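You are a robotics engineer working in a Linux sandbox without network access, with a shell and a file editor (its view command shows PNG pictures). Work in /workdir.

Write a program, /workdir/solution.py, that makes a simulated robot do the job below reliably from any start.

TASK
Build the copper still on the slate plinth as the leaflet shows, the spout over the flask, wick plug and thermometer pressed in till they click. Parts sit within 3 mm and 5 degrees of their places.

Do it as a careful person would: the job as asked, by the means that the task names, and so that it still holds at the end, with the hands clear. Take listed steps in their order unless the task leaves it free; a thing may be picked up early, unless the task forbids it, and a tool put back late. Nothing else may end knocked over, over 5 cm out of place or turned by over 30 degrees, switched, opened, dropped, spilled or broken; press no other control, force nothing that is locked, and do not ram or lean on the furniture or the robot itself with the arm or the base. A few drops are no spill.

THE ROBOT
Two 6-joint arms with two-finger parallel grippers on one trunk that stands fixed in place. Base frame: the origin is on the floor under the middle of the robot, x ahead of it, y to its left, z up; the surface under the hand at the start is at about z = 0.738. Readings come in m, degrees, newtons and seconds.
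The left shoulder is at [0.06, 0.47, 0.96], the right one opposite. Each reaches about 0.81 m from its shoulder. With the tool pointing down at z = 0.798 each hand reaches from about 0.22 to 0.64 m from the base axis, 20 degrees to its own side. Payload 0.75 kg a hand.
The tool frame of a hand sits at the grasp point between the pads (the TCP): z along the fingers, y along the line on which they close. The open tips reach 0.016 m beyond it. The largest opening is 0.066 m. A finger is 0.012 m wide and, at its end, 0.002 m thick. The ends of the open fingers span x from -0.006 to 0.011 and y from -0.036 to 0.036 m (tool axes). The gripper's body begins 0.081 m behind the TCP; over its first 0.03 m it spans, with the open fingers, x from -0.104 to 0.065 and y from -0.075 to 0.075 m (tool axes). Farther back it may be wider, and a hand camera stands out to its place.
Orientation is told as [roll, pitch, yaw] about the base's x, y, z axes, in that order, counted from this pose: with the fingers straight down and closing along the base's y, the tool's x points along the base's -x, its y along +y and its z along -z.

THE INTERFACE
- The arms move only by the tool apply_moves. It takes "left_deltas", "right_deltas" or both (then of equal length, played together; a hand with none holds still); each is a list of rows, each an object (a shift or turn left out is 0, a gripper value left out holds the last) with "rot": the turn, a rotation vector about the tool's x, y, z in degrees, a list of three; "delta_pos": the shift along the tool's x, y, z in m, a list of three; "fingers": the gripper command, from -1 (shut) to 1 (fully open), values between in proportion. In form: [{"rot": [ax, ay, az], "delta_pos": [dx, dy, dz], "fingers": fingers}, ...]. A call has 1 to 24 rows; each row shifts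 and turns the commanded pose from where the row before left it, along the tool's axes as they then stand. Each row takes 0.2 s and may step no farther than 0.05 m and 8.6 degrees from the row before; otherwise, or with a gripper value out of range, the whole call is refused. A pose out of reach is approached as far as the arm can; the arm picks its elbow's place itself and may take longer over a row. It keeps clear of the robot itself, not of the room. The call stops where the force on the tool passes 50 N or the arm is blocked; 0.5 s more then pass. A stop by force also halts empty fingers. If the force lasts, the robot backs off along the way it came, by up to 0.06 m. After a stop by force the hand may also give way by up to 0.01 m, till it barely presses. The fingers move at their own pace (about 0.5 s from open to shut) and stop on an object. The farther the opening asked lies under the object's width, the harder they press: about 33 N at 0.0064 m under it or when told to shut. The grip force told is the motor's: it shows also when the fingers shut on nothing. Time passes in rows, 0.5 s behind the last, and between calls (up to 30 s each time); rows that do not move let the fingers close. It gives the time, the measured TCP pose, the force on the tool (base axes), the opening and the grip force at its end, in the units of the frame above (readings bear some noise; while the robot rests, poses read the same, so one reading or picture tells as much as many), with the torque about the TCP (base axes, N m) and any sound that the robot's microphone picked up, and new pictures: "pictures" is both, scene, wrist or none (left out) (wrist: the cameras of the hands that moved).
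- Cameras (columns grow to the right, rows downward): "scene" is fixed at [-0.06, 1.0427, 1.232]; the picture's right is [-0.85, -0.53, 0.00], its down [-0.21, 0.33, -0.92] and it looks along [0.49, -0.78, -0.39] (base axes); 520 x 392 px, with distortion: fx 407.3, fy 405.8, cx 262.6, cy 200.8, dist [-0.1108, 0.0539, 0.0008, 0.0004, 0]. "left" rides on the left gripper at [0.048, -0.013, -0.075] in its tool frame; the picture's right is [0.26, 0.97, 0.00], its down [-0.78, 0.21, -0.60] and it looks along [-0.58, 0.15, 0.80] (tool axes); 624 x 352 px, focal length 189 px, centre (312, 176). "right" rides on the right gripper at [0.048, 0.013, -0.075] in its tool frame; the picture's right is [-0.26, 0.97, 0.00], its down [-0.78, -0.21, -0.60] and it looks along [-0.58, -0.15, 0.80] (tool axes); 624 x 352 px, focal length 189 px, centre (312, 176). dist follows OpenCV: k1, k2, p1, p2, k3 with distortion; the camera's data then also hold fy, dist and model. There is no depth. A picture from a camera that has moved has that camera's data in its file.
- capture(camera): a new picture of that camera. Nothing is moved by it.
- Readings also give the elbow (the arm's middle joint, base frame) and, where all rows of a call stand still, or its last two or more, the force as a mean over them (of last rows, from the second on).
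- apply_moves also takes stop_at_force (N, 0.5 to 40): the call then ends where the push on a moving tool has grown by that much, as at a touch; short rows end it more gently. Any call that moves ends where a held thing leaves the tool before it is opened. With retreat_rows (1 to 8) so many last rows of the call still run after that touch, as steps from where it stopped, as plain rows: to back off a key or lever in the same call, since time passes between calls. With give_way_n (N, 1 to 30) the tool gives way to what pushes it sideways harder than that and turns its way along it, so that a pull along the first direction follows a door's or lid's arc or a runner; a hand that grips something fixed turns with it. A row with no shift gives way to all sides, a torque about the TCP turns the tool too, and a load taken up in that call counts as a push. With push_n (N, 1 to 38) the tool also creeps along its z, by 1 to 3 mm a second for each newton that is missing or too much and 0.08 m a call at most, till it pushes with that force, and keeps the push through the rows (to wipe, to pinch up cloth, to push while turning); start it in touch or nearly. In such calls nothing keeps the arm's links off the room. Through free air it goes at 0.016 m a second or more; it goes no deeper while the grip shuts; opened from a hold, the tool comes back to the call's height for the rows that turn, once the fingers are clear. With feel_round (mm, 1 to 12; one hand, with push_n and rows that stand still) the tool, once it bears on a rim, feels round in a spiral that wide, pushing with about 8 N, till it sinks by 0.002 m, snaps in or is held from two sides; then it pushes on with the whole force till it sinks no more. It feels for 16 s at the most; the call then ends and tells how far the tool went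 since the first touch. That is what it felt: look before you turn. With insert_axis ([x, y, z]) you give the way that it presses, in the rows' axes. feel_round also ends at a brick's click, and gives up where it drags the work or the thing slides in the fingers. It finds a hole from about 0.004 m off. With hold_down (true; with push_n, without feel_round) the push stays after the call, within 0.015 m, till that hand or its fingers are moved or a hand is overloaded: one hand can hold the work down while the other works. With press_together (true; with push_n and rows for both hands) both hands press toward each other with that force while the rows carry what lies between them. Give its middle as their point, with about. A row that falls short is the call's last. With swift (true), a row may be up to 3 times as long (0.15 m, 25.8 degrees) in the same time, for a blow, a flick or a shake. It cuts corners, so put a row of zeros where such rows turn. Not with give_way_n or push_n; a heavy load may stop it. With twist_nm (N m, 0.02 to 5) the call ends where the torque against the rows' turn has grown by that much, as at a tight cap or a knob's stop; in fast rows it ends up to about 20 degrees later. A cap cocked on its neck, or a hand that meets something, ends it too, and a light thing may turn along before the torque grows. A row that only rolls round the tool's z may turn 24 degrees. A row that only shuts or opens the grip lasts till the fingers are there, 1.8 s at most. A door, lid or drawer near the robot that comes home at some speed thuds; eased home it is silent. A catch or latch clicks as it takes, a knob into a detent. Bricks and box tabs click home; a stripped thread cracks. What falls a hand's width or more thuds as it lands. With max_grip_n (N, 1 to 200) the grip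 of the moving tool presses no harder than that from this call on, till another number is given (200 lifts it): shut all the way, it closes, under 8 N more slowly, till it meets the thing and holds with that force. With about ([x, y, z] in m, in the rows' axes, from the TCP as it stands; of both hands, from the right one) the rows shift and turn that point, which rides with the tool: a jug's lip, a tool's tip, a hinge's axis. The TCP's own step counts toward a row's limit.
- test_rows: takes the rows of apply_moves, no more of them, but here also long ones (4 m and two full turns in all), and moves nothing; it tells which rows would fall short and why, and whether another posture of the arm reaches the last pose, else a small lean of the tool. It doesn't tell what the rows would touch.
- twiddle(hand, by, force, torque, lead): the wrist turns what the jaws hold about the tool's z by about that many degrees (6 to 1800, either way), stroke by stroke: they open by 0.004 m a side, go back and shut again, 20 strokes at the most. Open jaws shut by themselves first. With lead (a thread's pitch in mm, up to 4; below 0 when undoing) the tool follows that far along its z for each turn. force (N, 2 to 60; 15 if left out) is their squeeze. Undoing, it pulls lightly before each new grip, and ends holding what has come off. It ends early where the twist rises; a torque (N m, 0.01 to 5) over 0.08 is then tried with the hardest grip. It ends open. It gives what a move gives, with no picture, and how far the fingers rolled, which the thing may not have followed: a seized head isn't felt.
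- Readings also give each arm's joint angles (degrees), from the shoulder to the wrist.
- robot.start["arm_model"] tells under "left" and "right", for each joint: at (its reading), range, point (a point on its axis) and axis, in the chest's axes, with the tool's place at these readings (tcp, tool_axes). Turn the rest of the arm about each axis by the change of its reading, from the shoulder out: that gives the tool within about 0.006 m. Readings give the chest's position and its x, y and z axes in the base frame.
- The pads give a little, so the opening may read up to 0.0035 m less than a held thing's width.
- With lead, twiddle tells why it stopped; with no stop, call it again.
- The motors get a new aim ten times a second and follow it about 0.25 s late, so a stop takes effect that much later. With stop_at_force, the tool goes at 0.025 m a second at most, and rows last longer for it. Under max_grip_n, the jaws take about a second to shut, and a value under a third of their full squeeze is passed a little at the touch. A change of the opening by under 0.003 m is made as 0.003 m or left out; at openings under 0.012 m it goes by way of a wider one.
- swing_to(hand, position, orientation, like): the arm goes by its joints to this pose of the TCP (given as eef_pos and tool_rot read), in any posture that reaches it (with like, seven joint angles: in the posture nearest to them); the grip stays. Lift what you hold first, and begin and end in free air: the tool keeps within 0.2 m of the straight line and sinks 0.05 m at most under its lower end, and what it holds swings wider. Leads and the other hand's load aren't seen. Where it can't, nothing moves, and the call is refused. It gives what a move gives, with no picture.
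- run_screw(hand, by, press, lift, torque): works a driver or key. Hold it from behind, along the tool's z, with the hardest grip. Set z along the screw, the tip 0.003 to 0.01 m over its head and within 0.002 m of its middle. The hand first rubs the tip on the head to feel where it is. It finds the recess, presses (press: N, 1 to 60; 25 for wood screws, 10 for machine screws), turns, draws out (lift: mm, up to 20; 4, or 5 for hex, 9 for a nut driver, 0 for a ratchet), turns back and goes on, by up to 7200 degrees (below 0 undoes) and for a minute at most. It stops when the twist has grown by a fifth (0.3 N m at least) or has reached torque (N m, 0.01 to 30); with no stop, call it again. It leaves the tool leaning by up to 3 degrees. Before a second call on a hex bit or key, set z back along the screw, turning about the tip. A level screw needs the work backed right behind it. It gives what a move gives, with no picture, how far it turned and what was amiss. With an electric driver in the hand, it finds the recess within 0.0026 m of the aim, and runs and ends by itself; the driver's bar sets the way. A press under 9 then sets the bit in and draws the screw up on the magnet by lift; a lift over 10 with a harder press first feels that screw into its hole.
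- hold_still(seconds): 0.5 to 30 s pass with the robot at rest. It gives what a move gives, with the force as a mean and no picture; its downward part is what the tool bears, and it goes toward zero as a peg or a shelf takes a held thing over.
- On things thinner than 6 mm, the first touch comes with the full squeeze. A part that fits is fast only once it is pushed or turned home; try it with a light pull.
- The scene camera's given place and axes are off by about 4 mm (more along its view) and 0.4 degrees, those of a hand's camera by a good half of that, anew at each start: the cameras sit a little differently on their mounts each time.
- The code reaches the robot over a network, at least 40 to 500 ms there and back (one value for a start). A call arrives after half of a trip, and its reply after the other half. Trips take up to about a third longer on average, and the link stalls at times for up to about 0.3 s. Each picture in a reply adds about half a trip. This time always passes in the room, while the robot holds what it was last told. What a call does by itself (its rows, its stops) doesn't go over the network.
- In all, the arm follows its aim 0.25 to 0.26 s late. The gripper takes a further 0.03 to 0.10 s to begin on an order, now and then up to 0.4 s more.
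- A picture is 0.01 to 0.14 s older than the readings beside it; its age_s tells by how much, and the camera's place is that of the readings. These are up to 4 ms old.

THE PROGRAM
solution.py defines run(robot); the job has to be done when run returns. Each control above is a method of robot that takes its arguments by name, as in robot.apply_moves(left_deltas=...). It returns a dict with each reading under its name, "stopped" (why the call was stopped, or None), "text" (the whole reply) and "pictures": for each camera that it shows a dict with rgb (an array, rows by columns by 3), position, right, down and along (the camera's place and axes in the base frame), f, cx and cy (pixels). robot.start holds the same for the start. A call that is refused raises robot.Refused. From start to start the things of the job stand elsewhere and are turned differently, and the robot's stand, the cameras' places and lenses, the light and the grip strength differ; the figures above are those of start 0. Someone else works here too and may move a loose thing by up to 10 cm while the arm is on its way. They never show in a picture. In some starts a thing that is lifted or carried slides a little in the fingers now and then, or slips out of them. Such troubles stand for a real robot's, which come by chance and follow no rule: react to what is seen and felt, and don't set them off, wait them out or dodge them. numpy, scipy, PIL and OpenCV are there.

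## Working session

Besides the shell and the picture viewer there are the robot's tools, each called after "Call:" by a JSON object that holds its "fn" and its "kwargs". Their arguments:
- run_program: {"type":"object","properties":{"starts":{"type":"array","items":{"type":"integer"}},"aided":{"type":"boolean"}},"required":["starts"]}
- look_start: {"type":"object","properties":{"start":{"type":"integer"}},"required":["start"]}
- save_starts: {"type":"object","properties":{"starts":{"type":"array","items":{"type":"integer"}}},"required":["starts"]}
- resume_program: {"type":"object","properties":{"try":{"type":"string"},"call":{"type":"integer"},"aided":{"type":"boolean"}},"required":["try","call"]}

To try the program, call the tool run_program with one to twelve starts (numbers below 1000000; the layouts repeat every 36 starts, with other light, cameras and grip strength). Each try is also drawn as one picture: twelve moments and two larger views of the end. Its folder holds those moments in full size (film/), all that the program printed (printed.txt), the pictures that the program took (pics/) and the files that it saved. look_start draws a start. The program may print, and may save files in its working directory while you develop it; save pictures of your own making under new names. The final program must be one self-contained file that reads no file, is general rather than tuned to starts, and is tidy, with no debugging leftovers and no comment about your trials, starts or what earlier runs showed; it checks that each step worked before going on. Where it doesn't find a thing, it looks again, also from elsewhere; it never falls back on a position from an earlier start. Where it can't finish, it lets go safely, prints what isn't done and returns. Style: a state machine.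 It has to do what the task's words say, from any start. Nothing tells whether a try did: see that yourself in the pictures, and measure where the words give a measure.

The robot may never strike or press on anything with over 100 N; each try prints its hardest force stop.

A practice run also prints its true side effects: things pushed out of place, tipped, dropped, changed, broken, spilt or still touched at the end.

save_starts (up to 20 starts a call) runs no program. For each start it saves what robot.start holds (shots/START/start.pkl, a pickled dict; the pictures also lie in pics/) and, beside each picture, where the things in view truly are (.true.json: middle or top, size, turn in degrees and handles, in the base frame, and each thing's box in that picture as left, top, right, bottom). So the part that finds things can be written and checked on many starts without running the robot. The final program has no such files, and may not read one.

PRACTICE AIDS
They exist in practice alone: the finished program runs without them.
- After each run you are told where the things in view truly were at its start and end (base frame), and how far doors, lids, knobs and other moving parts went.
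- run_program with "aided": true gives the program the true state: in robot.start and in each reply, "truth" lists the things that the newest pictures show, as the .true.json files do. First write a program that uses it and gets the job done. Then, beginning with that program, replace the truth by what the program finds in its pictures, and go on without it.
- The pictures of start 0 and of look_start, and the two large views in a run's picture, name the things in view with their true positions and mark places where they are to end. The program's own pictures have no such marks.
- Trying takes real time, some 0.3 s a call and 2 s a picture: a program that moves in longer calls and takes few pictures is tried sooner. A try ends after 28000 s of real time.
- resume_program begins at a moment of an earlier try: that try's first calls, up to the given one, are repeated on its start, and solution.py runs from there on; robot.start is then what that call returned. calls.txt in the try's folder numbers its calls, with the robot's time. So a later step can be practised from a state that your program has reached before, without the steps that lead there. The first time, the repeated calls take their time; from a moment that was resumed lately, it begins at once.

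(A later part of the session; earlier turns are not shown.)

```bash
cd /workdir && cat src/f_*.py
```

```text
# ---------------------------------------------------------------- the arms

SHOULDER = {"left": np.array([0.06, 0.47, 0.96]), "right": np.array([0.06, -0.47, 0.96])}
UPPER_ARM, FOREARM, HAND = np.array([0.06, 0.0, 0.3]), 0.3, 0.1998
Q_LOW = np.array([-125.0, -70.0, 20.0, -167.0, -97.0, -167.0])
Q_HIGH = np.array([125.0, 68.5, 168.0, 167.0, 118.0, 167.0])
SHOULDER_END, ELBOW_END = 69.9, 15.5
REST = np.array([0.0, -45.0, 125.0, 0.0, 70.0, 0.0])
STIFFNESS = np.array([4.0, 6.0, 5.0, 1.3, 1.5, 1.0])        # N m per degree
JERK = np.array([0.08, 0.15, 0.18, 0.18, 0.18, 0.1])        # degrees by which a short joint move lands off
SHARED_LEAD = np.array([0.5, 0.0, 0.4, 0.8, 0.6, 0.6])      # how far a joint's leads for both ways change together
WIDEST = 0.066
STATES = 2 * 15 + 6 * (len(SHAPES) + 3)

# One finger in the tool frame, with y counted outward from its pad.
FINGER_TIP = np.array([(-1, 0, 16), (8.2, 0, 16), (-1, 3, 16), (8.2, 3.5, 16)]) * MM
FINGER_HEEL = np.array([(-25.4, 6.5, -53), (18.9, 5, -34.5), (-25.4, 25, -53), (18.9, 23.7, -34.5)]) * MM
FINGER_ROOT = np.array([(x, y, z) for y in (6, 26) for x, z in
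                        ((19, -34), (25.8, -44), (25.5, -53), (18.3, -75), (-18.3, -75), (-24, -53))]) * MM
FINGER_POINTS = np.vstack([FINGER_TIP + s * (FINGER_HEEL - FINGER_TIP) for s in (0, .08, .18, .3, .45, .7, 1)]
                          + [FINGER_ROOT])
# Balls (x, y, z, radius) that fill the right hand's body; the left hand is its mirror image.
HAND_BALLS = np.array([(-80, 0, -115, 33), (-45, 0, -105, 22), (54, 14, -84, 14), (35, 14, -85, 8),
                       *[(0, y, -97, 30) for y in (-44, -15, 15, 44)],
                       (0, 0, -135, 36), (0, 0, -170, 34), (0, 0, -200, 36)]) * MM


def both_fingers(points, opening):
    return [(points + [0, opening / 2, 0]) * [1, side, 1] for side in (1, -1)]


def links(q):
    """Elbow, wrist and tool pose as seen from the shoulder, and the joints' axes (q in degrees, any leading shape)."""
    waist = rot(2, q[..., 0])
    fore = waist @ rot(1, q[..., 1] + q[..., 2])
    rolled = fore @ rot(2, q[..., 3])
    R = rolled @ rot(1, q[..., 4]) @ rot(2, q[..., 5])
    elbow = waist @ rot(1, q[..., 1]) @ UPPER_ARM
    wrist = elbow + FOREARM * fore[..., 2]
    T = np.zeros(q.shape[:-1] + (4, 4))
    T[..., :3, :3], T[..., :3, 3], T[..., 3, 3] = R, wrist + HAND * R[..., 2], 1.0
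    axes = np.stack([waist[..., 2], waist[..., 1], waist[..., 1], fore[..., 2], rolled[..., 1], R[..., 2]], -2)
    return elbow, wrist, T, axes


def forward(shoulder, q):
    T = links(q)[2]
    T[..., :3, 3] += shoulder
    return T


def joint_jacobian(shoulder, q, point):
    """Shift of a point on the tool and turn of the tool, per degree of each joint."""
    elbow, wrist, _, axes = links(q)
    levers = point - shoulder - np.array([0 * elbow] * 2 + [elbow] + [wrist] * 3)
    return np.vstack([np.cross(axes, levers).T, axes.T]) * math.radians(1)


def inverse(shoulder, T):
    """Joint angles for tool poses, for both ways of the wrist (axis -2); nan where out of reach."""
    R = T[..., :3, :3]
    w = T[..., :3, 3] - HAND * R[..., 2] - shoulder
    d, upper = np.linalg.norm(w, axis=-1), np.linalg.norm(UPPER_ARM)
    waist = np.degrees(np.arctan2(w[..., 1], w[..., 0]))
    lean = np.arctan2(np.hypot(w[..., 0], w[..., 1]), w[..., 2])
    with np.errstate(invalid="ignore"):
        lift = lean - np.arccos((upper ** 2 + d * d - FOREARM ** 2) / (2 * upper * d))
        fore = np.degrees(lean + np.arccos((FOREARM ** 2 + d * d - upper ** 2) / (2 * FOREARM * d)))
    lift = np.degrees(lift - math.atan2(UPPER_ARM[0], UPPER_ARM[2]))
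    M = np.swapaxes(rot(2, waist) @ rot(1, fore), -1, -2) @ R
    first = np.degrees(np.arctan2(M[..., 1, 2], M[..., 0, 2]))
    bend = np.degrees(np.arccos(np.clip(M[..., 2, 2], -1, 1)))
    last = np.degrees(np.arctan2(M[..., 2, 1], -M[..., 2, 0]))
    return np.stack([np.stack([waist, lift, fore - lift, wrap(first + flip), side * bend, wrap(last + flip)], -1)
                     for side, flip in ((1, 0), (-1, 180))], -2)


class Trouble(Exception):
    """A step did not work."""


class Arm:
    """One arm. Its joints truly stand some degrees off their readings; they are soft and stick,
    so the command has to lead them. Angles and poses given to it are true ones."""

    def __init__(self, robot, hand, index):
        self.robot, self.hand, self.index = robot, hand, slice(index, index + 15)
        self.errors = np.zeros(15)      # joint offsets, their part that goes with the posture, the shoulder's shift
        self.lead = np.array([[0.2, 0.0, 0.6, 0.4, 0.4, 0.4], [-0.2, -1.5, -0.6, -0.4, -0.4, -0.4]])
        self.way, self.snapped = np.zeros(6), False
        self.balls = HAND_BALLS * [1, -1 if hand == "left" else 1, 1, 1]
        self.read(robot.start)
        self.aim = self.came_from = self.settled_at = self.q
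        self.camera = self.hue = self.load = None

    # What the arm's readings and estimated errors give.

    def read(self, reply):
        """Takes in the readings; the joint angles are sharpened by the finer reading of the TCP."""
        hand, side = self.hand, -1 if self.hand == "left" else 1
        self.opening = reply[hand + "_grip_width"]
        self.snapped |= any(sound in str(reply.get("heard")) for sound in ("snap", "click"))
        self.wrench = np.r_[reply[hand + "_ft_force"], reply[hand + "_moment"]]
        q = np.array(reply[hand + "_joint angles"])[[0, 1, 3, 4, 5, 6]] * [side, 1, 1, side, 1, side]
        R = Rotation.from_euler("xyz", reply[hand + "_tool_rot"], degrees=True).as_matrix() * [-1, 1, -1]
        T = forward(SHOULDER[hand], q)
        weight = np.repeat([1 / (0.05 * MM), 1 / math.radians(0.05)], 3)
        J = joint_jacobian(SHOULDER[hand], q, T[:3, 3]) * weight[:, None]
        miss = np.r_[reply[hand + "_eef_pos"] - T[:3, 3], rotvec(R @ T[:3, :3].T)] * weight
        self.q = q + np.linalg.solve(J.T @ J + np.eye(6) / 0.05 ** 2, J.T @ miss)
        self.correct(0.0)

    def correct(self, change):
        self.errors += change
        self.bias = self.errors[:6] + self.errors[6:12]
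        self.shoulder = SHOULDER[self.hand] + self.errors[12:]
        self.angles = self.q + self.bias
        self.T = forward(self.shoulder, self.angles)

    def jacobian(self, pivot):
        J, joints = np.zeros((6, STATES)), joint_jacobian(self.shoulder, self.angles, pivot)
        J[:, self.index] = np.hstack([joints, joints, np.eye(6, 3)])
        return J

    def solve(self, T):
        """Joint angles for tool poses, for both ways of the wrist; nan where they are out of range."""
        q = inverse(self.shoulder, T)
        return np.where(((q - self.bias > Q_LOW) & (q - self.bias < Q_HIGH)).all(-1, keepdims=True), q, np.nan)

    def solve_near(self, T, near):
        """Joint angles for tool poses with the wrist bent the way it is in near."""
        return self.solve(T)[..., int(near[4] < 0), :]

    def body_balls(self, q):
        """Middles and radii of the balls that fill the hand and the arm."""
        elbow, wrist, T, _ = links(q)
        hand = self.balls[:, :3] @ np.swapaxes(T[..., :3, :3], -1, -2) + T[..., None, :3, 3]
        s = np.linspace(0, 0.86, 7)[:, None]
        arm = [elbow[..., None, :] + s * (wrist - elbow)[..., None, :], (0.4 + 0.6 * s[::2]) * elbow[..., None, :]]
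        return np.concatenate([hand] + arm, -2) + self.shoulder, np.r_[self.balls[:, 3], np.full(11, 0.04)]

    def fingers(self):
        """The convex pieces of both fingers, in the base frame."""
        return [apply(self.T, finger) for piece in (np.vstack([FINGER_TIP, FINGER_HEEL]), FINGER_ROOT)
                for finger in both_fingers(piece, self.opening)]

    # Moving.

    def send(self, rows, **options):
        reply = self.robot.apply_moves(**{self.hand + "_deltas": rows}, **options)
        self.read(reply)
        return reply

    def command(self, aims, pace=1.0):
        """Sends the commanded joint angles through the aims. The shoulder lifts the stretched arm slowly, or it would stall."""
        rows, q0 = [], self.aim
        for q1 in np.clip(aims, [-174, -100, ELBOW_END, -174, -104, -174], [174, SHOULDER_END, 177, 174, 125, 174]):
            _, wrists, rough, _ = links(np.linspace(q0, q1, 12))
            length = np.linalg.norm(np.diff(rough[:, :3, 3], axis=0), axis=1).max()
            angle = max(np.linalg.norm(rotvec(a[:3, :3].T @ b[:3, :3])) for a, b in zip(rough, rough[1:]))
            moving = max(length / 0.045, math.degrees(angle) / 8, np.abs(q1 - q0).max() / 11 / 9, 1e-4) / pace
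            lifting = (q0 - q1)[1] / 11 / (0.7 + 8 * ramp(np.linalg.norm(wrists[:-1, :2], axis=1), 0.53, 0.38))
            along = np.r_[0, np.cumsum(np.maximum(moving, lifting))]
            qs = q0 + np.outer(np.interp(np.linspace(0, along[-1], math.ceil(along[-1]) + 1), along, np.arange(12) / 11), q1 - q0)
            poses = links(qs)[2]
            for q, a, b in zip(qs[1:], poses, poses[1:]):
                step = inv(a) @ b
                rows.append((q, {"delta_pos": step[:3, 3].tolist(), "rot": np.degrees(rotvec(step)).tolist()}))
            q0 = q1
        for i in range(0, len(rows), 24):
            batch = rows[i:i + 24]
            reply = self.send([row for _, row in batch])
            self.aim = batch[-1][0]
            if reply["stopped"] or "out of reach" in reply["text"]:
                self.aim = self.q
                with suppress(Trouble):
                    self.swing(self.angles)
                raise Trouble(f"the {self.hand} arm fell short ({reply['stopped'] or 'out of reach'})")

    def swing(self, angles):
        """Goes to the angles by the robot's own joint move, which also passes a straight wrist."""
        q, side = angles - self.bias, -1 if self.hand == "left" else 1
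        T = forward(SHOULDER[self.hand], q)
        turned = Rotation.from_matrix(T[:3, :3] * [-1, 1, -1]).as_euler("xyz", degrees=True)
        like = np.insert(q * [side, 1, 1, side, 1, side], 2, 0.0)
        try:
            self.read(self.robot.swing_to(hand=self.hand, position=T[:3, 3].tolist(), orientation=turned.tolist(),
                                          like=like.tolist()))
        except self.robot.Refused as refusal:
            raise Trouble(f"the {self.hand} arm could not swing ({refusal})")
        self.aim, self.way = q, np.zeros(6)

    def follow(self, path, pace=1.0, learn=True):
        """Moves the joints through the path of angles. Each command leads its joint by what that needs;
        the command of a joint that is to stay rests midway between its two leads."""
        aims, way = [], None
        q = self.came_from = self.q
        for target in np.array(path) - self.bias:
            before, way = way, np.sign(target - q) * (np.abs(target - q) > 0.4 * JERK)
            lead = np.where(way == 0, self.lead.mean(0), np.where(way > 0, *self.lead))
            if before is None or (way != before).any():
                aims.append(q + lead)
            q = np.where(way == 0, q, target)
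            aims.append(q + lead)
        self.command(aims, pace)
        self.way = way
        if learn:
            self.learn()

    def learn(self):
        """Notes by how much the joints trail their command after a move through free air."""
        for j, (lead, moved) in enumerate(zip(np.clip(self.aim - self.q, -3.5, 3.5), self.q - self.came_from)):
            way = self.way[j] or np.sign(moved) * (abs(moved) > JERK[j])
            k = int(way < 0)
            change = lead - self.lead[k, j]
            if way and abs(moved) > 0.06:
                self.lead[k, j] += change * (0.8 if abs(moved) > 3 else 0.5)
                self.lead[1 - k, j] += change * SHARED_LEAD[j] * (0.8 if abs(moved) > 3 else 0.2)
            elif change * way > 0:
                self.lead[k, j] += 0.7 * change
        self.lead = -np.sort(-self.lead, axis=0)

    def travel(self, route):
        for q in route:
            bends = self.q[4], q[4] - self.bias[4]
            if min(bends) > 4 or max(bends) < -4:
                self.follow([q])
                if self.angles[1] > q[1] + 2.5:
                    self.follow([q], pace=0.1)
            else:
                for piece in np.linspace(self.angles, q, 2 + int(np.abs(q - self.angles).max() / 60))[1:]:
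                    self.swing(piece)
            if np.abs(self.angles - q)[:3].max() > 4.5:
                raise Trouble(f"the {self.hand} arm does not follow")

    def reach(self, goal, near):
        """The joint angles, not far from near, that come closest to a pose within their ranges and with a bent wrist."""
        low, high = Q_LOW - [0, 0, 3.5, 4, 4, 4], Q_HIGH + [0, 0.5, 4, 4, 4, 4]
        (low if near[4] > self.bias[4] else high)[4] = math.copysign(5.0, near[4] - self.bias[4])

        def misfit(q):
            T = forward(self.shoulder, q + self.bias)
            return np.r_[(T - goal)[:3, 3] / MM, np.degrees(rotvec(T @ inv(goal))) * [1, 1, 0.4], (q + self.bias - near) / 80]

        found = least_squares(misfit, np.clip(near - self.bias, low, high), bounds=(low, high), ftol=1e-4)
        if np.abs(found.fun).max() > 6:
            raise Trouble(f"the {self.hand} arm does not reach")
        return found.x + self.bias

    def line(self, goal, pace=0.5, learn=True):
        """Takes the tool straight to a pose nearby."""
        start, path = self.T, [self.angles]
        length = np.linalg.norm(self.miss(goal, start[:3, 3]) * [1, 1, 1, 0.1, 0.1, 0.1])
        for share in np.linspace(0, 1, 2 + int(length / 0.012))[1:]:
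            path.append(self.reach(blend(start, goal, share), path[-1]))
        self.follow(path[1:], pace, learn)

    def miss(self, goal, point):
        """The step that would take the tool to the goal, told at a point that rides with the tool."""
        carried = goal @ inv(self.T)
        return np.r_[apply(carried, point) - point, rotvec(carried)]

    def settle(self, goal, point, across, upright=1.5, lean=0.8, slope=(0, 0), tries=12, learn=True):
        """Corrects the pose by the fewest joints that do it, till a point (in the tool frame) is in its place.

        The tolerances are in mm and degrees; across counts from a line of that slope through the place."""
        weight = np.diag(1 / np.array([across * MM] * 2 + [upright * MM] + [math.radians(lean)] * 3))
        weight[:2, 2] = -weight[0, 0] * np.array(slope)
        for attempt in range(tries):
            miss = weight @ self.miss(goal, apply(self.T, point))
            if max(math.hypot(*miss[:2]), abs(miss[2]), np.linalg.norm(miss[3:])) < 1 + attempt / tries:
                break
            J = weight @ joint_jacobian(self.shoulder, self.angles, apply(self.T, point))
            choices = []
            for mask in range(1, 64):
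                A = J * [mask >> j & 1 for j in range(6)]
                dq = np.linalg.solve(A.T @ A + np.eye(6) * 0.05, A.T @ miss)
                if (np.abs(dq) > 0.4 * JERK).any():
                    choices.append((np.sum((miss - A @ dq) ** 2) + 0.6 * np.sum((A * JERK) ** 2) + 0.05 * dq @ dq, mask, dq))
            if choices:
                self.follow([self.angles + min(choices)[2]], learn=learn)

    def slope(self, point):
        """How far aside a point (in the tool frame) goes for each unit that the shoulder alone lifts it."""
        way = joint_jacobian(self.shoulder, self.angles, apply(self.T, point))[:3, 1]
        return way[:2] / way[2]

    def bearing(self):
        """The upward force on the tool, as the shoulder's motor tells it."""
        way = joint_jacobian(self.shoulder, self.angles, self.T[:3, 3])[:, 1]
        return way @ self.wrench / way[2]

    def sink(self, point, drop):
        """Lowers a point (in the tool frame) by the shoulder alone. True if it bears on something before that."""
        low, aim, forces = apply(self.T, point)[2] - drop, self.q + self.lead.mean(0), []
        over = 0.0
        while apply(self.T, point)[2] > low:
            if over > 1.0 or over > 0.45 and forces[-1] > min(forces) + 2.0:
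                return True
            aim[1] = self.q[1] + self.lead[0, 1] + max(over, -0.1) + 0.26
            self.command([aim.copy()], pace=0.2)
            over = aim[1] - self.q[1] - self.lead[0, 1]
            forces.append(self.bearing())
        return False

    def push(self, force, point, anchor):
        """Presses down harder by so many newtons at a point, and steers the tool back over the anchor pose."""
        J = joint_jacobian(self.shoulder, self.angles, point)
        miss = self.miss(anchor, point) * [1, 1, 0, 1, 1, 1]
        weighted = J * np.repeat([1, 0.15], 3)[:, None]
        back = np.linalg.solve(weighted.T @ weighted + 2e-7 * np.eye(6), weighted.T @ (miss * np.repeat([1, 0.15], 3)))
        self.command([self.aim - force * J[2] / math.radians(1) / STIFFNESS + 0.7 * back], pace=0.4)

    def relax(self):
        """Takes the push off."""
        self.command([self.q + self.lead.mean(0)], pace=0.3)

    def grip(self, opening):
        self.send([{"fingers": float(np.clip(2 * opening / WIDEST - 1, -1, 1))}])
```

```bash
cd /workdir && cat src/h_*.py
```

```text
# ---------------------------------------------------------------- keeping clear

PLATFORM = np.array([(-1.0, -1.0, 0.0), (0.175, 1.0, 0.84)])
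SHOULDER_RADIUS = 0.095
FAR = 0.03
PUSHING_OPENING = 0.011
DRAG_RADIUS = 0.088     # the mean distance of the plinth's friction from its middle


class Space:
    """What one arm, with its fingers so far open, has to keep clear of."""

    def __init__(self, world, arm, opening, bodies, load=None, partner_at=()):
        self.arm, self.bodies, self.floor, self.ground = arm, bodies, world.floor, world.ground
        self.points = np.vstack(both_fingers(FINGER_POINTS, opening))
        if load:
            points = load.shape.points
            self.points = np.vstack([self.points, apply(inv(arm.T) @ load.T, points[::1 + len(points) // 90])])
        partner, self.partner = world.other(arm), np.zeros((0, 4))
        fingers = np.vstack(both_fingers(np.array([(3, 4, 4), (0, 10, -22), (0, 15, -55)]) * MM, partner.opening))
        for q in partner_at:
            self.partner = np.vstack([self.partner, np.column_stack(partner.body_balls(q)),
                                      np.c_[apply(forward(partner.shoulder, q), fingers), [0.016, 0.022, 0.03] * 2]])

    def gaps(self, q):
        """For each row of joint angles the distance to each obstacle, up to FAR."""
        T = forward(self.arm.shoulder, q)
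        middles, radii = self.arm.body_balls(q)
        points = np.concatenate([self.points @ np.swapaxes(T[:, :3, :3], 1, 2) + T[:, None, :3, 3], middles], 1)
        radii = np.r_[np.zeros(len(self.points)), radii + 4 * MM] * np.ones((len(q), 1))
        columns = [points[..., 2] - self.floor - radii, box_distance(points, *PLATFORM) - radii,
                   (np.linalg.norm(points - self.arm.shoulder, axis=2) - radii)[:, :-4] - SHOULDER_RADIUS]
        spots, radii = points.reshape(-1, 3), radii.ravel()
        if self.ground:
            columns.append(self.ground.distance(spots) - radii)
        if len(self.partner):
            columns.append((cdist(spots, self.partner[:, :3]) - self.partner[:, 3]).min(1) - radii - 0.012)
        spans = cdist(spots, np.reshape([body.middle for body in self.bodies], (-1, 3))) - radii[:, None]
        for body, span in zip(self.bodies, spans.T):
            gap = np.full(len(spots), FAR)
            k = np.flatnonzero(span < body.shape.radius + FAR)
            gap[k] = body.shape.distance(apply(inv(body.T), spots[k]), radii[k] + FAR) - radii[k]
            columns.append(gap)
        return np.minimum(np.stack([c.reshape(len(q), -1).min(1) for c in columns], 1), FAR)

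    def route(self, goal, care=1.0):
        """Joint angles to pass, in straight joint moves, from where the arm stands to the goal, if there is a way.

        The clearance that is kept goes with care."""
        arm, ends = self.arm, np.array([self.arm.angles, goal])
        poses, end_gaps = forward(arm.shoulder, ends), self.gaps(ends)
        nodes = list(ends)
        for q, T in zip(ends, poses):
            back = unit((arm.shoulder - T[:3, 3]) * [1, 1, 0])
            moves = [(4, 0), (8, 0), (13, 0), (19, 0), (26, 0), (5, 5), (10, 5), (17, 8), (25, 10), (3, 12), (12, 16)]
            nodes += list(arm.solve_near(np.array([shifted(T, (a * UP + b * back) / 100) for a, b in moves]), q))
            for wrist in (ends[0, 3:], ends[1, 3:], (0, 45, ends[0, 5]), (0, 45, ends[1, 5])):
                nodes += [np.r_[q[0], -25, 105, wrist], np.r_[q[0], -20, 70, wrist]]
        nodes = np.array([q for q in nodes if np.isfinite(q).all()])

        def clear(qs):
            T = forward(arm.shoulder, qs)
            away = cdist(T[:, :3, 3], poses[:, :3, 3]) + 0.001 * np.abs(qs[:, None, 3:] - ends[:, 3:]).max(2)
            need = np.minimum((np.minimum(0.7 * end_gaps, end_gaps - MM) + 0.15 * care * away[..., None]).min(1), 0.022 * care)
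            return (self.gaps(qs) >= need).all(1)

        nodes = nodes[np.r_[True, True, clear(nodes[2:])]]
        spans = np.abs(nodes[:, None] - nodes) * [1.0, 1.0, 0.7, 0.35, 0.35, 0.25]
        costs, tested = np.linalg.norm(spans, axis=2) + 8.0, set()
        costs += 60.0 * (nodes[:, None, 4] * nodes[:, 4] < 0) * (1 + 2 * (np.minimum(
            *np.meshgrid(*[forward(arm.shoulder, nodes)[:, 2, 3]] * 2)) < self.floor + 0.25))
        while True:
            lengths, before = dijkstra(costs, indices=1, return_predecessors=True)
            if not np.isfinite(lengths[0]):
                return None
            path = [0]
            while path[-1] != 1:
                path.append(before[path[-1]])
            for i, j in zip(path, path[1:]):
                if (i, j) not in tested:
                    tested.add((i, j))
                    if not clear(np.linspace(nodes[i], nodes[j], 4 + int(spans[i, j].sum() / 1.5))[1:-1]).all():
                        costs[i, j] = costs[j, i] = np.inf
                        break
            else:
                return nodes[path[1:]]


def strain(arm, q):
    """The cost of joint angles near their limits, a stretched elbow or a straight wrist."""
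    q = q - arm.bias
    room = np.minimum(q - Q_LOW, Q_HIGH - q) / [15, 12, 22, 25, 12, 20]
    room = np.concatenate([room, (np.abs(q[..., 4:5]) - 7) / 25], -1)
    return np.where((room > 0).all(-1), (2.5 * np.maximum(1 - room, 0) ** 2).sum(-1), np.inf)


# ---------------------------------------------------------------- choosing grips and ways

PITCHES = np.array([-100, -88, -76, -66, -56, -45, -30, -15, 0, 12, 24, 36, 46, 55, 63, 70, 77, 84, 92, 100, 115, 130])
TURNS = np.r_[0:360:15, 7, 22, 158, 173, 187, 202, 338, 353]


def grips(step):
    """Tool poses in the part's frame, by pitch about the line of the pads and turn about the part's axis."""
    R = rot(2, TURNS)[None] @ (rot(0, np.array([90, -90])) if step.endwise else rot(1, 180 - PITCHES))[:, None]
    G = np.zeros(R.shape[:2] + (4, 4))
    G[..., :3, :3], G[..., 3, 3] = R, 1.0
    G[..., :3, 3] = (step.band * UP - R @ pad_point(step) / MM) * MM
    return G


def pad_point(step):
    """Where the part's axis passes between the pads, in the tool frame."""
    return np.array([3.6 - 0.07 * step.reach, 0, 16 - step.reach]) * MM


def open_for(step):
    return min(WIDEST, (step.width + step.play) * MM)


def levelled(step, T, arm):
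    """The same pose of a round part, told with its y axis level and, if it stands, across the arm."""
    if step.keyed:
        return T
    level = np.cross(UP, T[:3, 2] if abs(T[2, 2]) < 0.97 else T[:3, 3] - arm.shoulder)
    return T @ pose(rotation=rot(2, heading(T[:3, :3].T @ level) - 90))


def rate(space, tools, rise):
    """Cost and joint angles (for both ways of the wrist) of tool poses that are reached from above."""
    arm = space.arm
    qs = [arm.solve(tools + np.outer([0, 0, s * rise, 0], [0, 0, 0, 1])) for s in (0, 0.35, 1)]
    lean = np.degrees(np.arccos(np.clip(-tools[..., 2, 2], -1, 1)))
    cost = strain(arm, qs[0]) + 0.5 * strain(arm, qs[2]) + (lean[..., None] / 55) ** 2
    cost[~(np.ptp(qs, axis=0).max(-1) < 40)] = np.inf
    for q, least in zip(qs, (1.0 * MM, 1.0 * MM, 6 * MM)):
        k = np.isfinite(cost)
        if k.any():
            gaps = space.gaps(q[k])
            crowding = (1.2 * np.maximum(1 - gaps / 0.016, 0) ** 3).sum(1)
            cost[k] += np.where(gaps.min(1) > least, crowding, np.inf)
    return cost, qs[0]


@dataclass
class Leg:
    """One move of a part by one arm."""
    step: Step
    arm: Arm
    cost: float = np.inf
    grip: np.ndarray = None         # the tool's pose in the part's frame
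    pick: np.ndarray = None         # joint angles at the pick
    place: np.ndarray = None        # and at the goal
    onto: Thing = None              # what the part is put on
    goal: np.ndarray = None         # its pose on that, unless it goes to its seat

    @property
    def final(self):
        return self.goal is None


def pick_rise(step):
    return (SHAPES[step.name].high[2] / MM - step.band + step.reach + 22) * MM


def seat_rise(step):
    return max((step.depth + step.over + 26) * MM, pick_rise(step))


def pair(step, arm, picks, places):
    """The best pick and place that share a grip."""
    (c0, q0), (c1, q1) = picks, places
    best = Leg(step, arm)
    risks = step.risk + 3.0 * (step.name == "pipe") * np.cos(np.radians(TURNS)) ** 2     # it can swing between the pads
    for p in range(len(c0)):
        a, b = np.argwhere(np.isfinite(c0[p])), np.argwhere(np.isfinite(c1[p]))
        if len(a) and len(b):
            qa, qb = q0[p][tuple(a.T)], q1[p][tuple(b.T)]
            cost = c0[p][tuple(a.T)][:, None] + 1.3 * c1[p][tuple(b.T)] + 1.5 * (a[:, 1:] != b[:, 1]) + risks[a[:, :1]]
            cost += cdist(qa[:, 3:], qb[:, 3:], "cityblock") / 250 + np.abs(qa[:, 3:] - REST[3:]).sum(1)[:, None] / 400
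            if step.keyed:
                cost[a[:, :1] != b[:, 0]] = np.inf
            i, j = np.unravel_index(np.argmin(cost), cost.shape)
            if cost[i, j] < best.cost:
                best = Leg(step, arm, cost[i, j], grips(step)[p, a[i, 0]], qa[i], qb[j])
    return best


def room(world, points, *without):
    """How far the table is free round each point, but for some things."""
    taken = np.vstack([apply(b.T, b.shape.points[::3]) for b in world.bodies(*without)])
    return np.minimum(cKDTree(taken[:, :2]).query(points[:, :2])[0], world.ground.room_at(points))


def free_spots(world, step, count=7):
    """Places on the table, within reach of both arms, where the part can be put down."""
    thing = world.things[step.name]
    spots = np.stack(np.meshgrid(np.arange(0.23, 0.62, 0.015), np.arange(-0.33, 0.34, 0.015), [world.floor]), -1).reshape(-1, 3)
    free = room(world, spots, thing) - thing.shape.high[1]
    reach = np.max([np.linalg.norm((spots - arm.shoulder)[:, :2], axis=1) for arm in world.arms], axis=0)
    merit = np.where(free > 0.018, np.minimum(free, max(0.05, thing.shape.radius)) - 0.3 * reach, -np.inf)
    chosen = []
    while len(chosen) < count and np.isfinite(merit.max()):
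        chosen.append(spots[np.argmax(merit)])
        merit[np.linalg.norm(spots - chosen[-1], axis=1) < 0.055] = -np.inf
    return chosen


def rests(world, step):
    """Poses in which the part stays put on its way, each with what it then rests on."""
    shape, holder, ways = SHAPES[step.name], world.things["holder"], [np.eye(4)]
    if step.name == "pipe":
        ways = resting_poses("pipe")[1:]
        for R in rot(2, np.arange(60, 301, 30)) if holder.known else ():
            T = holder.T @ PIPE_IN_HOLDER @ pose(rotation=R)
            if room(world, apply(T, shape.points[::5]), holder, world.things["pipe"]).min() > 0.018:
                yield T, holder
    if step.clicks:
        ways += [pose([0, 0, step.width * MM / 2], rot(2, a) @ rot(1, 90)) @ at(z=-step.band) for a in range(0, 360, 90)]
    if step.keyed:
        ways = [pose(rotation=rot(2, a)) @ way for way in ways for a in range(0, 360, 60)]
    for T in (shifted(way, spot) for spot in free_spots(world, step) for way in ways):
        if not step.keyed or room(world, apply(T, shape.points[::5]), world.things[step.name]).min() > 0.018:
            yield T, world.table


def seat_pose(world, step):
    """Where the part is to sit, on the parts as they stand."""
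    things = world.things
    T = pose((things[step.base].T @ step.seat)[:3, 3], things["plinth"].T[:3, :3])
    if step.name == "pipe":
        span = apply(things["coil"].T, [0, 0, 0.094]) - T[:3, 3]
        T[:3, :3] = rot(2, heading(span))
        T[:3, 3] += T[:3, 0] * (np.linalg.norm(span[:2]) - PIPE_SPAN * MM) / 2
    return T


def drawn_place(world, step):
    """Where the leaflet has the part, on the plinth as it stands."""
    below = next((other for other in STEPS if other.name == step.base), None)
    return (drawn_place(world, below) if below else world.things["plinth"].T) @ step.seat


def options(world, step, T, rise, others):
    """For each arm the costs and joint angles of all grips on the part at that pose, among the other bodies."""
    bodies = others + [world.things[step.name].body.at(T)]
    return [rate(Space(world, arm, open_for(step), bodies), levelled(step, T, arm) @ grips(step), rise) for arm in world.arms]


def foreseen(world, step, done):
    """The bodies round the step's part as they will stand when some other steps are done."""
    places = {other.name: drawn_place(world, other) for other in done if not world.things[other.name].built}
    return [body.at(places.get(body.name, body.T)) for body in world.bodies(world.things[step.name])]


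def plan(world, step, aside=False):
    """The next leg of a part's way to its seat: straight there, or aside to a spot where it is gripped anew."""
    thing, kinds = world.things[step.name], step.kinds()
    now, then = world.bodies(thing), foreseen(world, step, STEPS[:ORDER[step.name]])
    seat = drawn_place(world, step) if aside else seat_pose(world, step)

    def rated(T, rise, others):
        return [options(world, kind, T, rise(kind), others) for kind in kinds]

    def best(picks, places):
        return min((pair(kind, arm, a, b) for kind, *both in zip(kinds, picks, places)
                    for arm, a, b in zip(world.arms, *both)), key=lambda each: each.cost)

    picks, seats = rated(thing.T, pick_rise, now), rated(seat, seat_rise, then)
    legs = [] if aside else [replace(best(picks, seats), onto=world.things[step.base])]
    if aside or legs[0].cost > 6:
        for rest, onto in rests(world, step):
            there = rated(rest, pick_rise, now)
            leg, onward = best(picks, there), best(rated(rest, pick_rise, then) if aside else there, seats)
            detour = 0.55 * leg.cost + (7.0 if step.keyed and not upright(rest) else 1.5)
            legs.append(replace(leg, cost=detour + onward.cost, onto=onto, goal=inv(onto.T) @ rest))
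    leg = min(legs, key=lambda each: each.cost, default=None)
    if leg is None or not np.isfinite(leg.cost):
        raise Trouble(f"no grip takes the {step.name} to its place")
    leg.grip = inv(thing.T) @ levelled(step, thing.T, leg.arm) @ leg.grip
    return leg


def in_the_way(world, step):
    """Later steps whose parts have to go aside now: they hem in this step's part, or the growing still will hem them in."""
    def pick_cost(each, others):
        return min(20.0, *(cost.min() for kind in each.kinds()[1:]
                           for cost, _ in options(world, kind, world.things[kind.name].T, pick_rise(kind), others)))

    part = world.things[step.name]
    cost = pick_cost(step, world.bodies(part))
    for later in STEPS[ORDER[step.name] + 1:]:
        thing = world.things[later.name]
        if thing.known and not thing.built:
            if cost > 9 and pick_cost(step, world.bodies(part, thing)) < cost - 6:
                yield later
            elif (pick_cost(later, foreseen(world, later, STEPS[:ORDER[later.name]])) > 9 and
                  pick_cost(later, foreseen(world, later, [step])) > pick_cost(later, world.bodies(thing)) + 1):
                yield later


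def flat(points):
    """The x and y of points as complex numbers."""
    return points[..., 0] + 1j * points[..., 1]


def towed(places, rings, shifts):
    """The plinth's places (middle and direction, both flat) after each ring was pulled by each shift; it trails behind."""
    middle, way, rings = places[..., 0, None, None], places[..., 1, None, None], rings[:, None]
    pin = middle + rings * way + shifts
    for _ in range(6):
        way = way * np.exp(1j * (shifts / way).imag * rings / (DRAG_RADIUS ** 2 + rings ** 2) / 6)
    return np.stack([pin - rings * way, way], -1)


def plan_tow(world, home):
    """The first of one or two legs that bring the plinth's rings into better reach, if that is worth it.

    The plinth stays near its home pose."""
    plinth, rings = world.things["plinth"], np.array([tow.seat[0, 3] for tow in TOWS])
    now, home, outline = flat(plinth.T.T[[3, 0]]), flat(home.T[[3, 0]]), flat(plinth.shape.solids[0].creases[::5])

    def hardship(places, leeway=1.0):
        reach = np.min([abs(places[..., :1] + places[..., 1:] * rings - flat(arm.shoulder)) for arm in world.arms], axis=0)
        reach[..., 0] += 0.04 * ramp(reach[..., 0] - reach[..., 1], 0.085, 0.12)    # the hand has to come round the pillar
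        strayed = np.maximum(abs(places[..., 0] - home[0]) / 0.044, abs(np.angle(places[..., 1] / home[1], True)) / 26)
        return np.where(strayed > leeway, np.inf, np.sum((np.maximum(reach - [0.62, 0.63, 0.64], 0) / 0.02) ** 2, -1))

    def room_round(places):
        points = places[..., :1] + places[..., 1:] * outline
        return room(world, np.c_[points.real.ravel(), points.imag.ravel(), np.zeros(points.size)], plinth).reshape(points.shape)

    def fits(places):
        return (room_round(places) > np.minimum(room_round(now) - 0.002, 0.012)).all(-1)

    picks = [[rate(Space(world, arm, open_for(tow), world.bodies()), plinth.T @ tow.seat @ grips(tow), pick_rise(tow))
              for arm in world.arms] for tow in TOWS]
    handy = np.array([[cost.min() < 5.5 for cost, _ in both] for both in picks])
    firsts = towed(now, rings, 0.08 * flat(disc(33)))
    which, shift = np.nonzero(handy.any(1)[:, None] & np.isfinite(hardship(firsts)) & fits(firsts) & fits((firsts + now) / 2))
    firsts, shifts = firsts[which, shift], 0.08 * flat(disc(11))
    seconds = towed(firsts, rings[handy.any(1)], shifts)
    costs = hardship(seconds) + 4 * (shifts != 0) + 0.02 * hardship(firsts)[:, None, None]
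    worth = costs < hardship(now, 1.08) - (3 if plinth.moved else 10)
    worth[worth] = fits(seconds[worth])
    costs = costs.min((1, 2), where=worth, initial=np.inf)
    for k in np.argsort(costs)[:min(np.isfinite(costs).sum(), 30)]:
        tow, (middle, way) = TOWS[which[k]], firsts[k]
        goal = pose([middle.real, middle.imag, world.floor], rot(2, np.angle(way, True)))
        for arm, pick in compress(zip(world.arms, picks[which[k]]), handy[which[k]]):
            space = Space(world, arm, open_for(tow), world.bodies(plinth))
            leg = pair(tow, arm, pick, rate(space, goal @ tow.seat @ grips(tow), pick_rise(tow)))
            if np.isfinite(leg.cost) and np.abs(leg.place - leg.pick).max() < 60:
                return replace(leg, grip=tow.seat @ leg.grip, onto=world.table, goal=inv(world.table.T) @ goal)
    return None


def plan_carry(world, step, arm, goal, rise):
    """The turn about its axis with which the held part is best put at the goal, and the joint angles there."""
    thing = arm.load
    hold, across = inv(thing.local), (inv(goal) @ levelled(step, goal, arm))[:3, 1]
    spins = [0.0] if step.keyed else np.arange(0, 360, 7.5) + heading(across) - heading(hold[:3, 1])
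    spins = np.array([pose(rotation=rot(2, a)) for a in spins])
    space = Space(world, arm, open_for(step), world.bodies(thing))
    cost, q = rate(space, goal @ spins @ hold, rise)
    cost = cost + np.abs(q - arm.angles)[..., 3:].sum(-1) / 300 + 1.2 * (q[..., 4] * arm.angles[4] < 0)
    i, j = np.unravel_index(np.argmin(np.nan_to_num(cost, nan=np.inf)), cost.shape)
    if not np.isfinite(cost[i, j]):
        raise Trouble(f"the {step.name} can't be set down as it is held")
    return spins[i], q[i, j]


def plan_push(world, step):
    """The arm and the joint angles with which the finger tips best press on a plug's head."""
    tools = seat_pose(world, step) @ grips(replace(step, band=step.head + step.depth, reach=0))
    rated = [(arm, *rate(Space(world, arm, PUSHING_OPENING, world.bodies(world.things[step.name])), tools, 0.03))
             for arm in world.arms]
    arm, cost, q = min(rated, key=lambda each: each[1].min())
    if not np.isfinite(cost.min()):
        raise Trouble(f"no hand can press on the {step.name}")
    return arm, q.reshape(-1, 6)[cost.argmin()]


def viewpoints(space, point, slant, others):
    """Joint angles and places from which an arm's camera sees a point, best first.

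    It should look down by about slant, and another way than from the other places."""
    arm = space.arm
    d, high, around, roll = (a.ravel() for a in np.meshgrid(
        [0.15, 0.18, 0.22, 0.27, 0.33, 0.4, 0.48], [10, 22, 35, 50, 65, 78], np.arange(0, 360, 18), [0, -35, 35, 90, -90, 140, 220]))
    R = rot(2, around) @ rot(1, 90 + high) @ rot(2, 90 + roll)
    cameras = np.tile(np.eye(4), (len(d), 1, 1))
    cameras[:, :3, :3], cameras[:, :3, 3] = R @ rot(0, -20), point - d[:, None] * R[:, :, 2]
    q = arm.solve(cameras @ inv(arm.camera.local))
    cost = d / 0.07 + ((high - slant) / 30) ** 2
    for eye in others:
        alike = R[:, :, 2] @ unit(point - eye)
        cost += 1.2 * (R[:, :2, 2] @ unit((point - eye)[:2])) ** 2 + 3.0 * ramp(alike, 0.8, 1.0)
    cost = cost[:, None] + strain(arm, q) + np.abs(q[..., 3:] - REST[3:]).sum(-1) / 150 + 2.0 * (q[..., 4] < 0)
    order = np.argsort(np.nan_to_num(cost, nan=np.inf).ravel())[:np.isfinite(cost).sum()]
    for start in range(0, min(len(order), 800), 80):
        batch = order[start:start + 80]
        for k in batch[space.gaps(q.reshape(-1, 6)[batch]).min(1) > 0.024]:
            yield q.reshape(-1, 6)[k], cameras[k // 2, :3, 3]
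```

```bash
cd /workdir && sed -n 1,330p src/j_*.py
```

```text
# ---------------------------------------------------------------- the job

# Where the left hand takes pictures of the table (x, y, lean); the right hand's places are their mirror images.
SURVEY = [(0.26, 0.44, 0), (0.40, 0.42, 0), (0.53, 0.40, 10), (0.53, 0.20, 15), (0.50, 0.03, 28), (0.38, 0.02, 12),
          (0.39, 0.20, 0), (0.27, 0.04, 6), (0.26, 0.17, 0), (0.26, 0.30, 0)]
PLAINEST_FIRST = ["plinth", "boiler", "cooler", "coil", "pillar", "dome", "column", "burner", "holder", "pipe", "sieve",
                  "stove", "flask", "thermometer", "wick"]
ATTEMPTS = 10       # with one part
TROUBLES = 15       # in the whole job


def next_try(misses):
    """The offset (mm) at which a part most likely goes into its seat, after it bore on the rim at the misses."""
    spots = np.stack(np.meshgrid(*[np.linspace(-4, 4, 21)] * 2), -1).reshape(-1, 2)
    chance = np.exp(-0.5 * (spots ** 2).sum(1) / 1.1 ** 2) + 0.01
    for miss in misses:
        chance *= 1 - 0.85 * np.exp(-0.5 * ((spots - miss) ** 2).sum(1) / 0.9 ** 2)
    return spots[np.argmax(np.exp(-0.5 * cdist(spots, spots) ** 2 / 0.9 ** 2) @ chance)]


class Job:
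    """The state machine. Each state is a method that gives the next one."""

    def __init__(self, robot):
        self.world = World(robot)
        self.step = self.leg = self.spin = self.lead = self.home = None
        self.views, self.inspected, self.anchored, self.surveys = [], [], [], 0
        self.eyes, self.misses, self.unsure = [], [], False
        self.attempts, self.troubles, self.fumbles, self.pushes = dict.fromkeys(SHAPES, 0), 0, 0, 0

    def run(self):
        """Goes through the states and tells what is left undone."""
        state, things = self.begin, self.world.things
        while state and self.troubles < 2 * TROUBLES:
            try:
                state = state()
            except (Trouble, ValueError, self.world.robot.Refused) as trouble:
                print("trouble:", trouble)
                state = self.recover
        missing = [step.name for step in STEPS if not (things[step.name].built and things[step.name].known)]
        print("Not in place: " + ", ".join(missing) if missing else "The still is built.")

    @property
    def part(self):
        return self.world.things[self.step.name]

    # Getting about.

    def space(self, arm, *partner_at):
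        world = self.world
        return Space(world, arm, arm.opening, world.bodies(arm.load), arm.load, [world.other(arm).angles, *partner_at])

    def go(self, arm, angles):
        """Takes the arm to the joint angles. Where it is hemmed in, the other arm makes room, or less clearance has to do."""
        other = self.world.other(arm)
        for care in (1.0, 0.3):
            if self.go_to_any(self.space(arm), [angles], care):
                return
            if not other.load and self.go_to_any(self.space(other), [REST], care) and self.go_to_any(self.space(arm), [angles], care):
                return
        raise Trouble(f"the {arm.hand} arm finds no free way")

    def park(self, arm):
        if np.abs(arm.angles - REST).max() > 8:
            self.go(arm, REST)

    def go_to_any(self, space, choices, care=1.0):
        """Takes the arm to the first of the joint angles to which there is a way; False if there is none."""
        for q in islice(choices, 12):
            route = space.route(q, care)
            if route is not None:
                space.arm.travel(route)
                return True
        return False

    def watch(self, space, point, slant, others):
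        """Takes the arm to where its camera shows the point; False if there is no such place."""
        screens = [b for b in space.bodies if b.shape.distance(apply(inv(b.T), point[None]), 1.0)[0] > 0.035]

        def shows(eye):
            aside = unit(np.cross(UP, point - eye)) * 0.015
            return (not hidden(eye, point + np.array([-aside, 0 * aside, aside]), screens).any() and
                    (cdist(np.linspace(eye, point, 20)[:17], space.partner[:, :3]) - space.partner[:, 3]).min() > 0.004)

        return self.go_to_any(space, (q for q, eye in islice(viewpoints(space, point, slant, others), 150) if shows(eye)))

    # The states that find things.

    def begin(self):
        """Measures the cameras' mounts and takes the arms to rest."""
        for arm in self.world.arms:
            arm.swing(arm.angles)       # from here on the commanded pose is known
            arm.grip(WIDEST)
            measured = self.world.measure_mount(arm)
            self.park(arm)
            if not measured:
                self.world.measure_mount(arm)
        return self.survey

    def survey(self):
        """Takes pictures from all over the table; after a search in vain, with the hands turned another way."""
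        world, swivel = self.world, (15, 80, -50)[self.surveys % 3]
        self.views, self.inspected, self.surveys, self.unsure = [], [], self.surveys + 1, False
        for arm, side in zip(world.arms, (1, -1)):
            self.park(world.other(arm))
            arm.grip(WIDEST)
            for x, y, lean in SURVEY:
                spot, space = np.array([x, side * y, world.floor + 0.225]), self.space(arm)
                away = heading(spot - arm.shoulder)
                T = pose(spot, rot(2, away) @ rot(1, 180 - lean) @ rot(2, away + side * swivel))
                choices = arm.solve_near(np.array([shifted(T, rise * UP) for rise in (0, 0.06, 0.12)]), REST)
                if self.go_to_any(space, (q for q in choices if np.isfinite(q).all() and space.gaps(q[None]).min() >= FAR)):
                    self.views.append(world.picture(arm))
            self.park(arm)
        return self.calibrate

    def calibrate(self):
        """Ties each arm to the plinth, which tells how far it is off its readings."""
        world = self.world
        for arm in world.arms[::-1] * 2:
            views = [view for view in self.views if view.arm is arm]
            if arm not in self.anchored:
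                arm.hue = table_hue(views, world.floor)
            for view in views:
                judge_colours(view, world.floor)
            if arm not in self.anchored and anchor(world, views):
                self.anchored.append(arm)
        return self.review if len(self.anchored) == 2 else self.survey if self.surveys < 6 else self.finish

    def review(self):
        """Forgets the things that the pictures don't show where they were, unless they are built in."""
        doubted = self.world.review(self.views)
        built = [thing for thing in self.world.things.values() if thing.built and thing.known and thing not in doubted]
        for thing in doubted:
            thing.known = thing.built and any(np.linalg.norm((other.T - thing.T)[:2, 3]) < 0.006 and
                                              (ORDER[other.name] > ORDER[thing.name] or thing.shape.radius < 0.035)
                                              for other in built)
        return self.search

    def homes(self, thing):
        """The poses that a thing has when it sits in another, each with that other."""
        things = self.world.things
        homes = [(seat_pose(self.world, step), things[step.base]) for step in STEPS
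                 if step.name == thing.name and self.attempts[step.name]]
        if thing.name == "pipe":
            homes.append((things["holder"].T @ PIPE_IN_HOLDER, things["holder"]))
        return [(T, base) for T, base in homes if base.known]

    def was_inspected(self, body):
        return any(np.linalg.norm(body.middle - spot) < 0.025 for spot in self.inspected)

    def locate(self, finder, thing):
        """Takes in where the thing is, if the views show that for sure; else gives the finds worth a closer look."""
        world, leads = self.world, []
        for T, base in self.homes(thing):
            body = thing.body.at(T)
            views = nearest(self.views, body)
            found = world.stray(body, views) or body
            if support(found, views, world.bodies(thing)) > (0.33 if found is body else 0.4):
                world.put(thing, found.T, scatter(1, 0.7), base)
                return []
            leads.append(Find(1.0, body, 0.2))
        rests, finds = resting_poses(thing.name), []
        for ways in (rests,) if thing.shape.radius < 0.025 else (rests[:1], rests[1:] * (self.surveys > 1 or thing.moved)):
            finds = sorted(finds + finder.finds(thing, ways), key=lambda find: -find.merit)
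            for find in finds:
                close = self.was_inspected(find.body)
                if close:
                    find.body, find.support = orient(world, find.body, ways or rests[:1], nearest(self.views, find.body))
                rivals = [other.merit for other in finds if np.linalg.norm(other.body.middle - find.body.middle) > 0.02]
                plain = upright(find.body.T) and thing.name != "wick" and find.merit > 1.3 * max(rivals, default=0)
                if (close or plain) and (find.support > 0.41 or find.merit > (0.175 if close else 0.215)):
                    world.put(thing, find.body.T, scatter(3, 0.1, 0.2, 3) if upright(find.body.T) else scatter(2, 3, 0.7, 6))
                    thing.built = False
                    return []
        return [find for find in leads + finds if find.merit > 0.07 and not self.was_inspected(find.body)]

    def search(self):
        """Looks in the pictures for all things whose place is not known."""
        world, leads = self.world, []
        missing = [world.things[name] for name in PLAINEST_FIRST if not world.things[name].known]
        finder = Finder(world, self.views)
        for thing in missing:
            leads += self.locate(finder, thing)
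        if any(thing.known for thing in missing):
            world.review(self.views)
            return self.search
        world.ground = Ground(finder)
        if leads and len(self.inspected) < 5:
            self.lead = max(leads, key=lambda find: find.merit * find.body.shape.radius ** 0.3).body
            return self.inspect
        self.views = []
        return self.choose

    def inspect(self):
        """Takes close pictures of a place where a thing may be."""
        world, spot, eyes = self.world, self.lead.middle, []
        arm = min(world.arms, key=lambda each: np.linalg.norm(each.shoulder - spot))
        self.inspected.append(spot)
        self.park(world.other(arm))
        space = self.space(arm)
        space.floor += max(thing.shape.high[2] for thing in world.things.values() if not thing.known)
        while len(eyes) < 3 and self.watch(space, spot, 62, eyes):
            self.views.append(world.look(arm)[0])
            judge_colours(self.views[-1], world.floor)
            eyes.append(arm.camera.T[:3, 3])
        return self.search

    # The states that build.

    def choose(self):
        """Picks the next step of the leaflet and plans the next move for it."""
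        world, things = self.world, self.world.things
        self.leg, self.eyes = None, []
        self.step = next((step for step in STEPS if not (things[step.name].built and things[step.name].known)), None)
        if self.step is None or self.attempts[self.step.name] >= ATTEMPTS or self.troubles >= TROUBLES:
            return self.finish
        if self.unsure or not (self.part.known and things["plinth"].known):
            return self.survey if self.surveys < 4 else self.finish
        self.fumbles = self.pushes = 0
        for arm in world.arms:
            arm.snapped = False
        aside, height, lean = self.misplacement()
        if self.step.clicks and aside < 3.2 and height < self.step.depth - 1.5 and lean < 14:
            return self.push_home
        self.leg = self.preparation() or plan(world, self.step)
        self.step, self.surveys = self.leg.step, 0
        self.attempts[self.step.name] += 1
        return self.approach

    def preparation(self):
        """A move that has to come before the step: the empty plinth comes nearer, or a part goes out of the way."""
        world, plinth = self.world, self.world.things["plinth"]
        if self.attempts["plinth"] < ATTEMPTS and not any(thing.known and thing.parent is plinth for thing in world.things.values()):
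            leg = plan_tow(world, world.table.T @ self.home if plinth.moved else plinth.T)
            if leg:
                return leg
        for later in in_the_way(world, self.step):
            if self.attempts[later.name] < 3:
                with suppress(Trouble):
                    return plan(world, later, aside=True)
        return None

    def see_part(self, arm, slack=None):
        """Looks at the part, which may have moved within the slack."""
        if not self.world.look(arm, {self.part: slack})[1].get(self.part):
            raise Trouble(f"the {self.part.name} is not where it was")

    def misplacement(self):
        """How far the part is off its seat: aside and in height (mm), and by lean or turn (degrees)."""
        T, seat = self.part.T, seat_pose(self.world, self.step)
        off = (T - seat)[:3, 3] / MM
        return math.hypot(*off[:2]), abs(off[2]), max(angle_between(T[:3, k], seat[:3, k]) for k in (2, 0)[:1 + self.step.keyed])

    def approach(self):
        """Goes over the part and sees that it is still there."""
        world, part, arm = self.world, self.part, self.leg.arm
        self.park(world.other(arm))
        arm.grip(open_for(self.step))
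        planned, self.eyes = part.body.middle, [arm]
        self.go(arm, arm.reach(shifted(part.T @ self.leg.grip, pick_rise(self.step) * UP), self.leg.pick))
        self.see_part(arm, scatter(8, 1, 0.3, 10))
        if np.linalg.norm(part.body.middle - planned) > 0.008:
            return self.choose
        return self.tow if part.name == "plinth" else self.grasp

    def shut(self):
        arm = self.leg.arm
        arm.grip(0.0)
        if not -5.5 < arm.opening / MM - self.step.width < 2.5:
            raise Trouble(f"the fingers missed the {self.step.name}")

    def tow(self):
        """Takes the plinth by a ring and slides it nearer."""
        world, step, plinth, arm = self.world, self.step, self.part, self.leg.arm
        self.home, plinth.moved = self.home if plinth.moved else plinth.local, True
        arm.line(shifted(plinth.T @ self.leg.grip, 0.008 * UP))
        self.see_part(arm)
        arm.settle(shifted(plinth.T @ self.leg.grip, 0.004 * UP), pad_point(step), 1.0)
        arm.sink(pad_point(step), 0.012)
        arm.relax()
        self.shut()
        start, end, lag = arm.T, self.target() @ inv(plinth.T) @ arm.T, np.zeros(3)
        for share in (0.25, 0.5, 0.75, 0.95, 1.0):
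            hold, goal = inv(arm.T) @ plinth.T, blend(start, end, share)
            arm.line(shifted(goal, lag), pace=0.15, learn=False)
            lag = np.clip(lag + (goal - arm.T)[:3, 3] * [1, 1, 0], -0.022, 0.022)
            T = arm.T @ hold
            world.put(plinth, pose(np.r_[T[:2, 3], world.floor], rot(2, heading(T[:3, 0]))), scatter(3, 0.02, 0.1, 2.5))
            self.see_part(arm, scatter(8, 0, 0, 6))
        arm.relax()
        arm.grip(open_for(step))
        world.loosen(plinth, scatter(1, 0, 0, 1))
        arm.line(shifted(arm.T, 0.04 * UP), pace=0.3)
        self.see_part(arm, scatter(8, 0, 0, 6))
        return self.choose

    def grasp(self):
        """Brings the open fingers down round the part and shuts them."""
        world, step, part, arm = self.world, self.step, self.part, self.leg.arm
        pad, near = pad_point(step), (pick_rise(step) - 0.016) * UP
        arm.line(shifted(part.T @ self.leg.grip, near))
        self.see_part(arm)
        arm.settle(shifted(part.T @ self.leg.grip, near), pad, 0.8, 2.0, 1.2)
        part.moved = True
        arm.line(shifted(part.T @ self.leg.grip, 0.002 * UP), pace=0.3)
        arm.settle(part.T @ self.leg.grip, pad, 1.0, 0.9, 1.0)
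        self.shut()
        world.take(arm, part)
        if not step.endwise:
            world.square(arm, pad)
        return self.lift

    def lift(self):
        """Lifts the part and sees how it sits in the fingers."""
        arm, rise = self.leg.arm, seat_rise if self.misplacement()[0] < 10 else pick_rise
        arm.line(shifted(arm.T, rise(self.step) * UP))
        self.world.look(arm)
        return self.carry

    def target(self):
        leg = self.leg
        return seat_pose(self.world, self.step) if leg.final else leg.onto.T @ leg.goal

    def goal(self, gap=0.0, aside=(0, 0)):
        """The tool's pose that holds the part so many mm over and beside its target."""
        return shifted(self.target() @ self.spin @ inv(self.part.local), np.r_[aside, gap] * MM)
```

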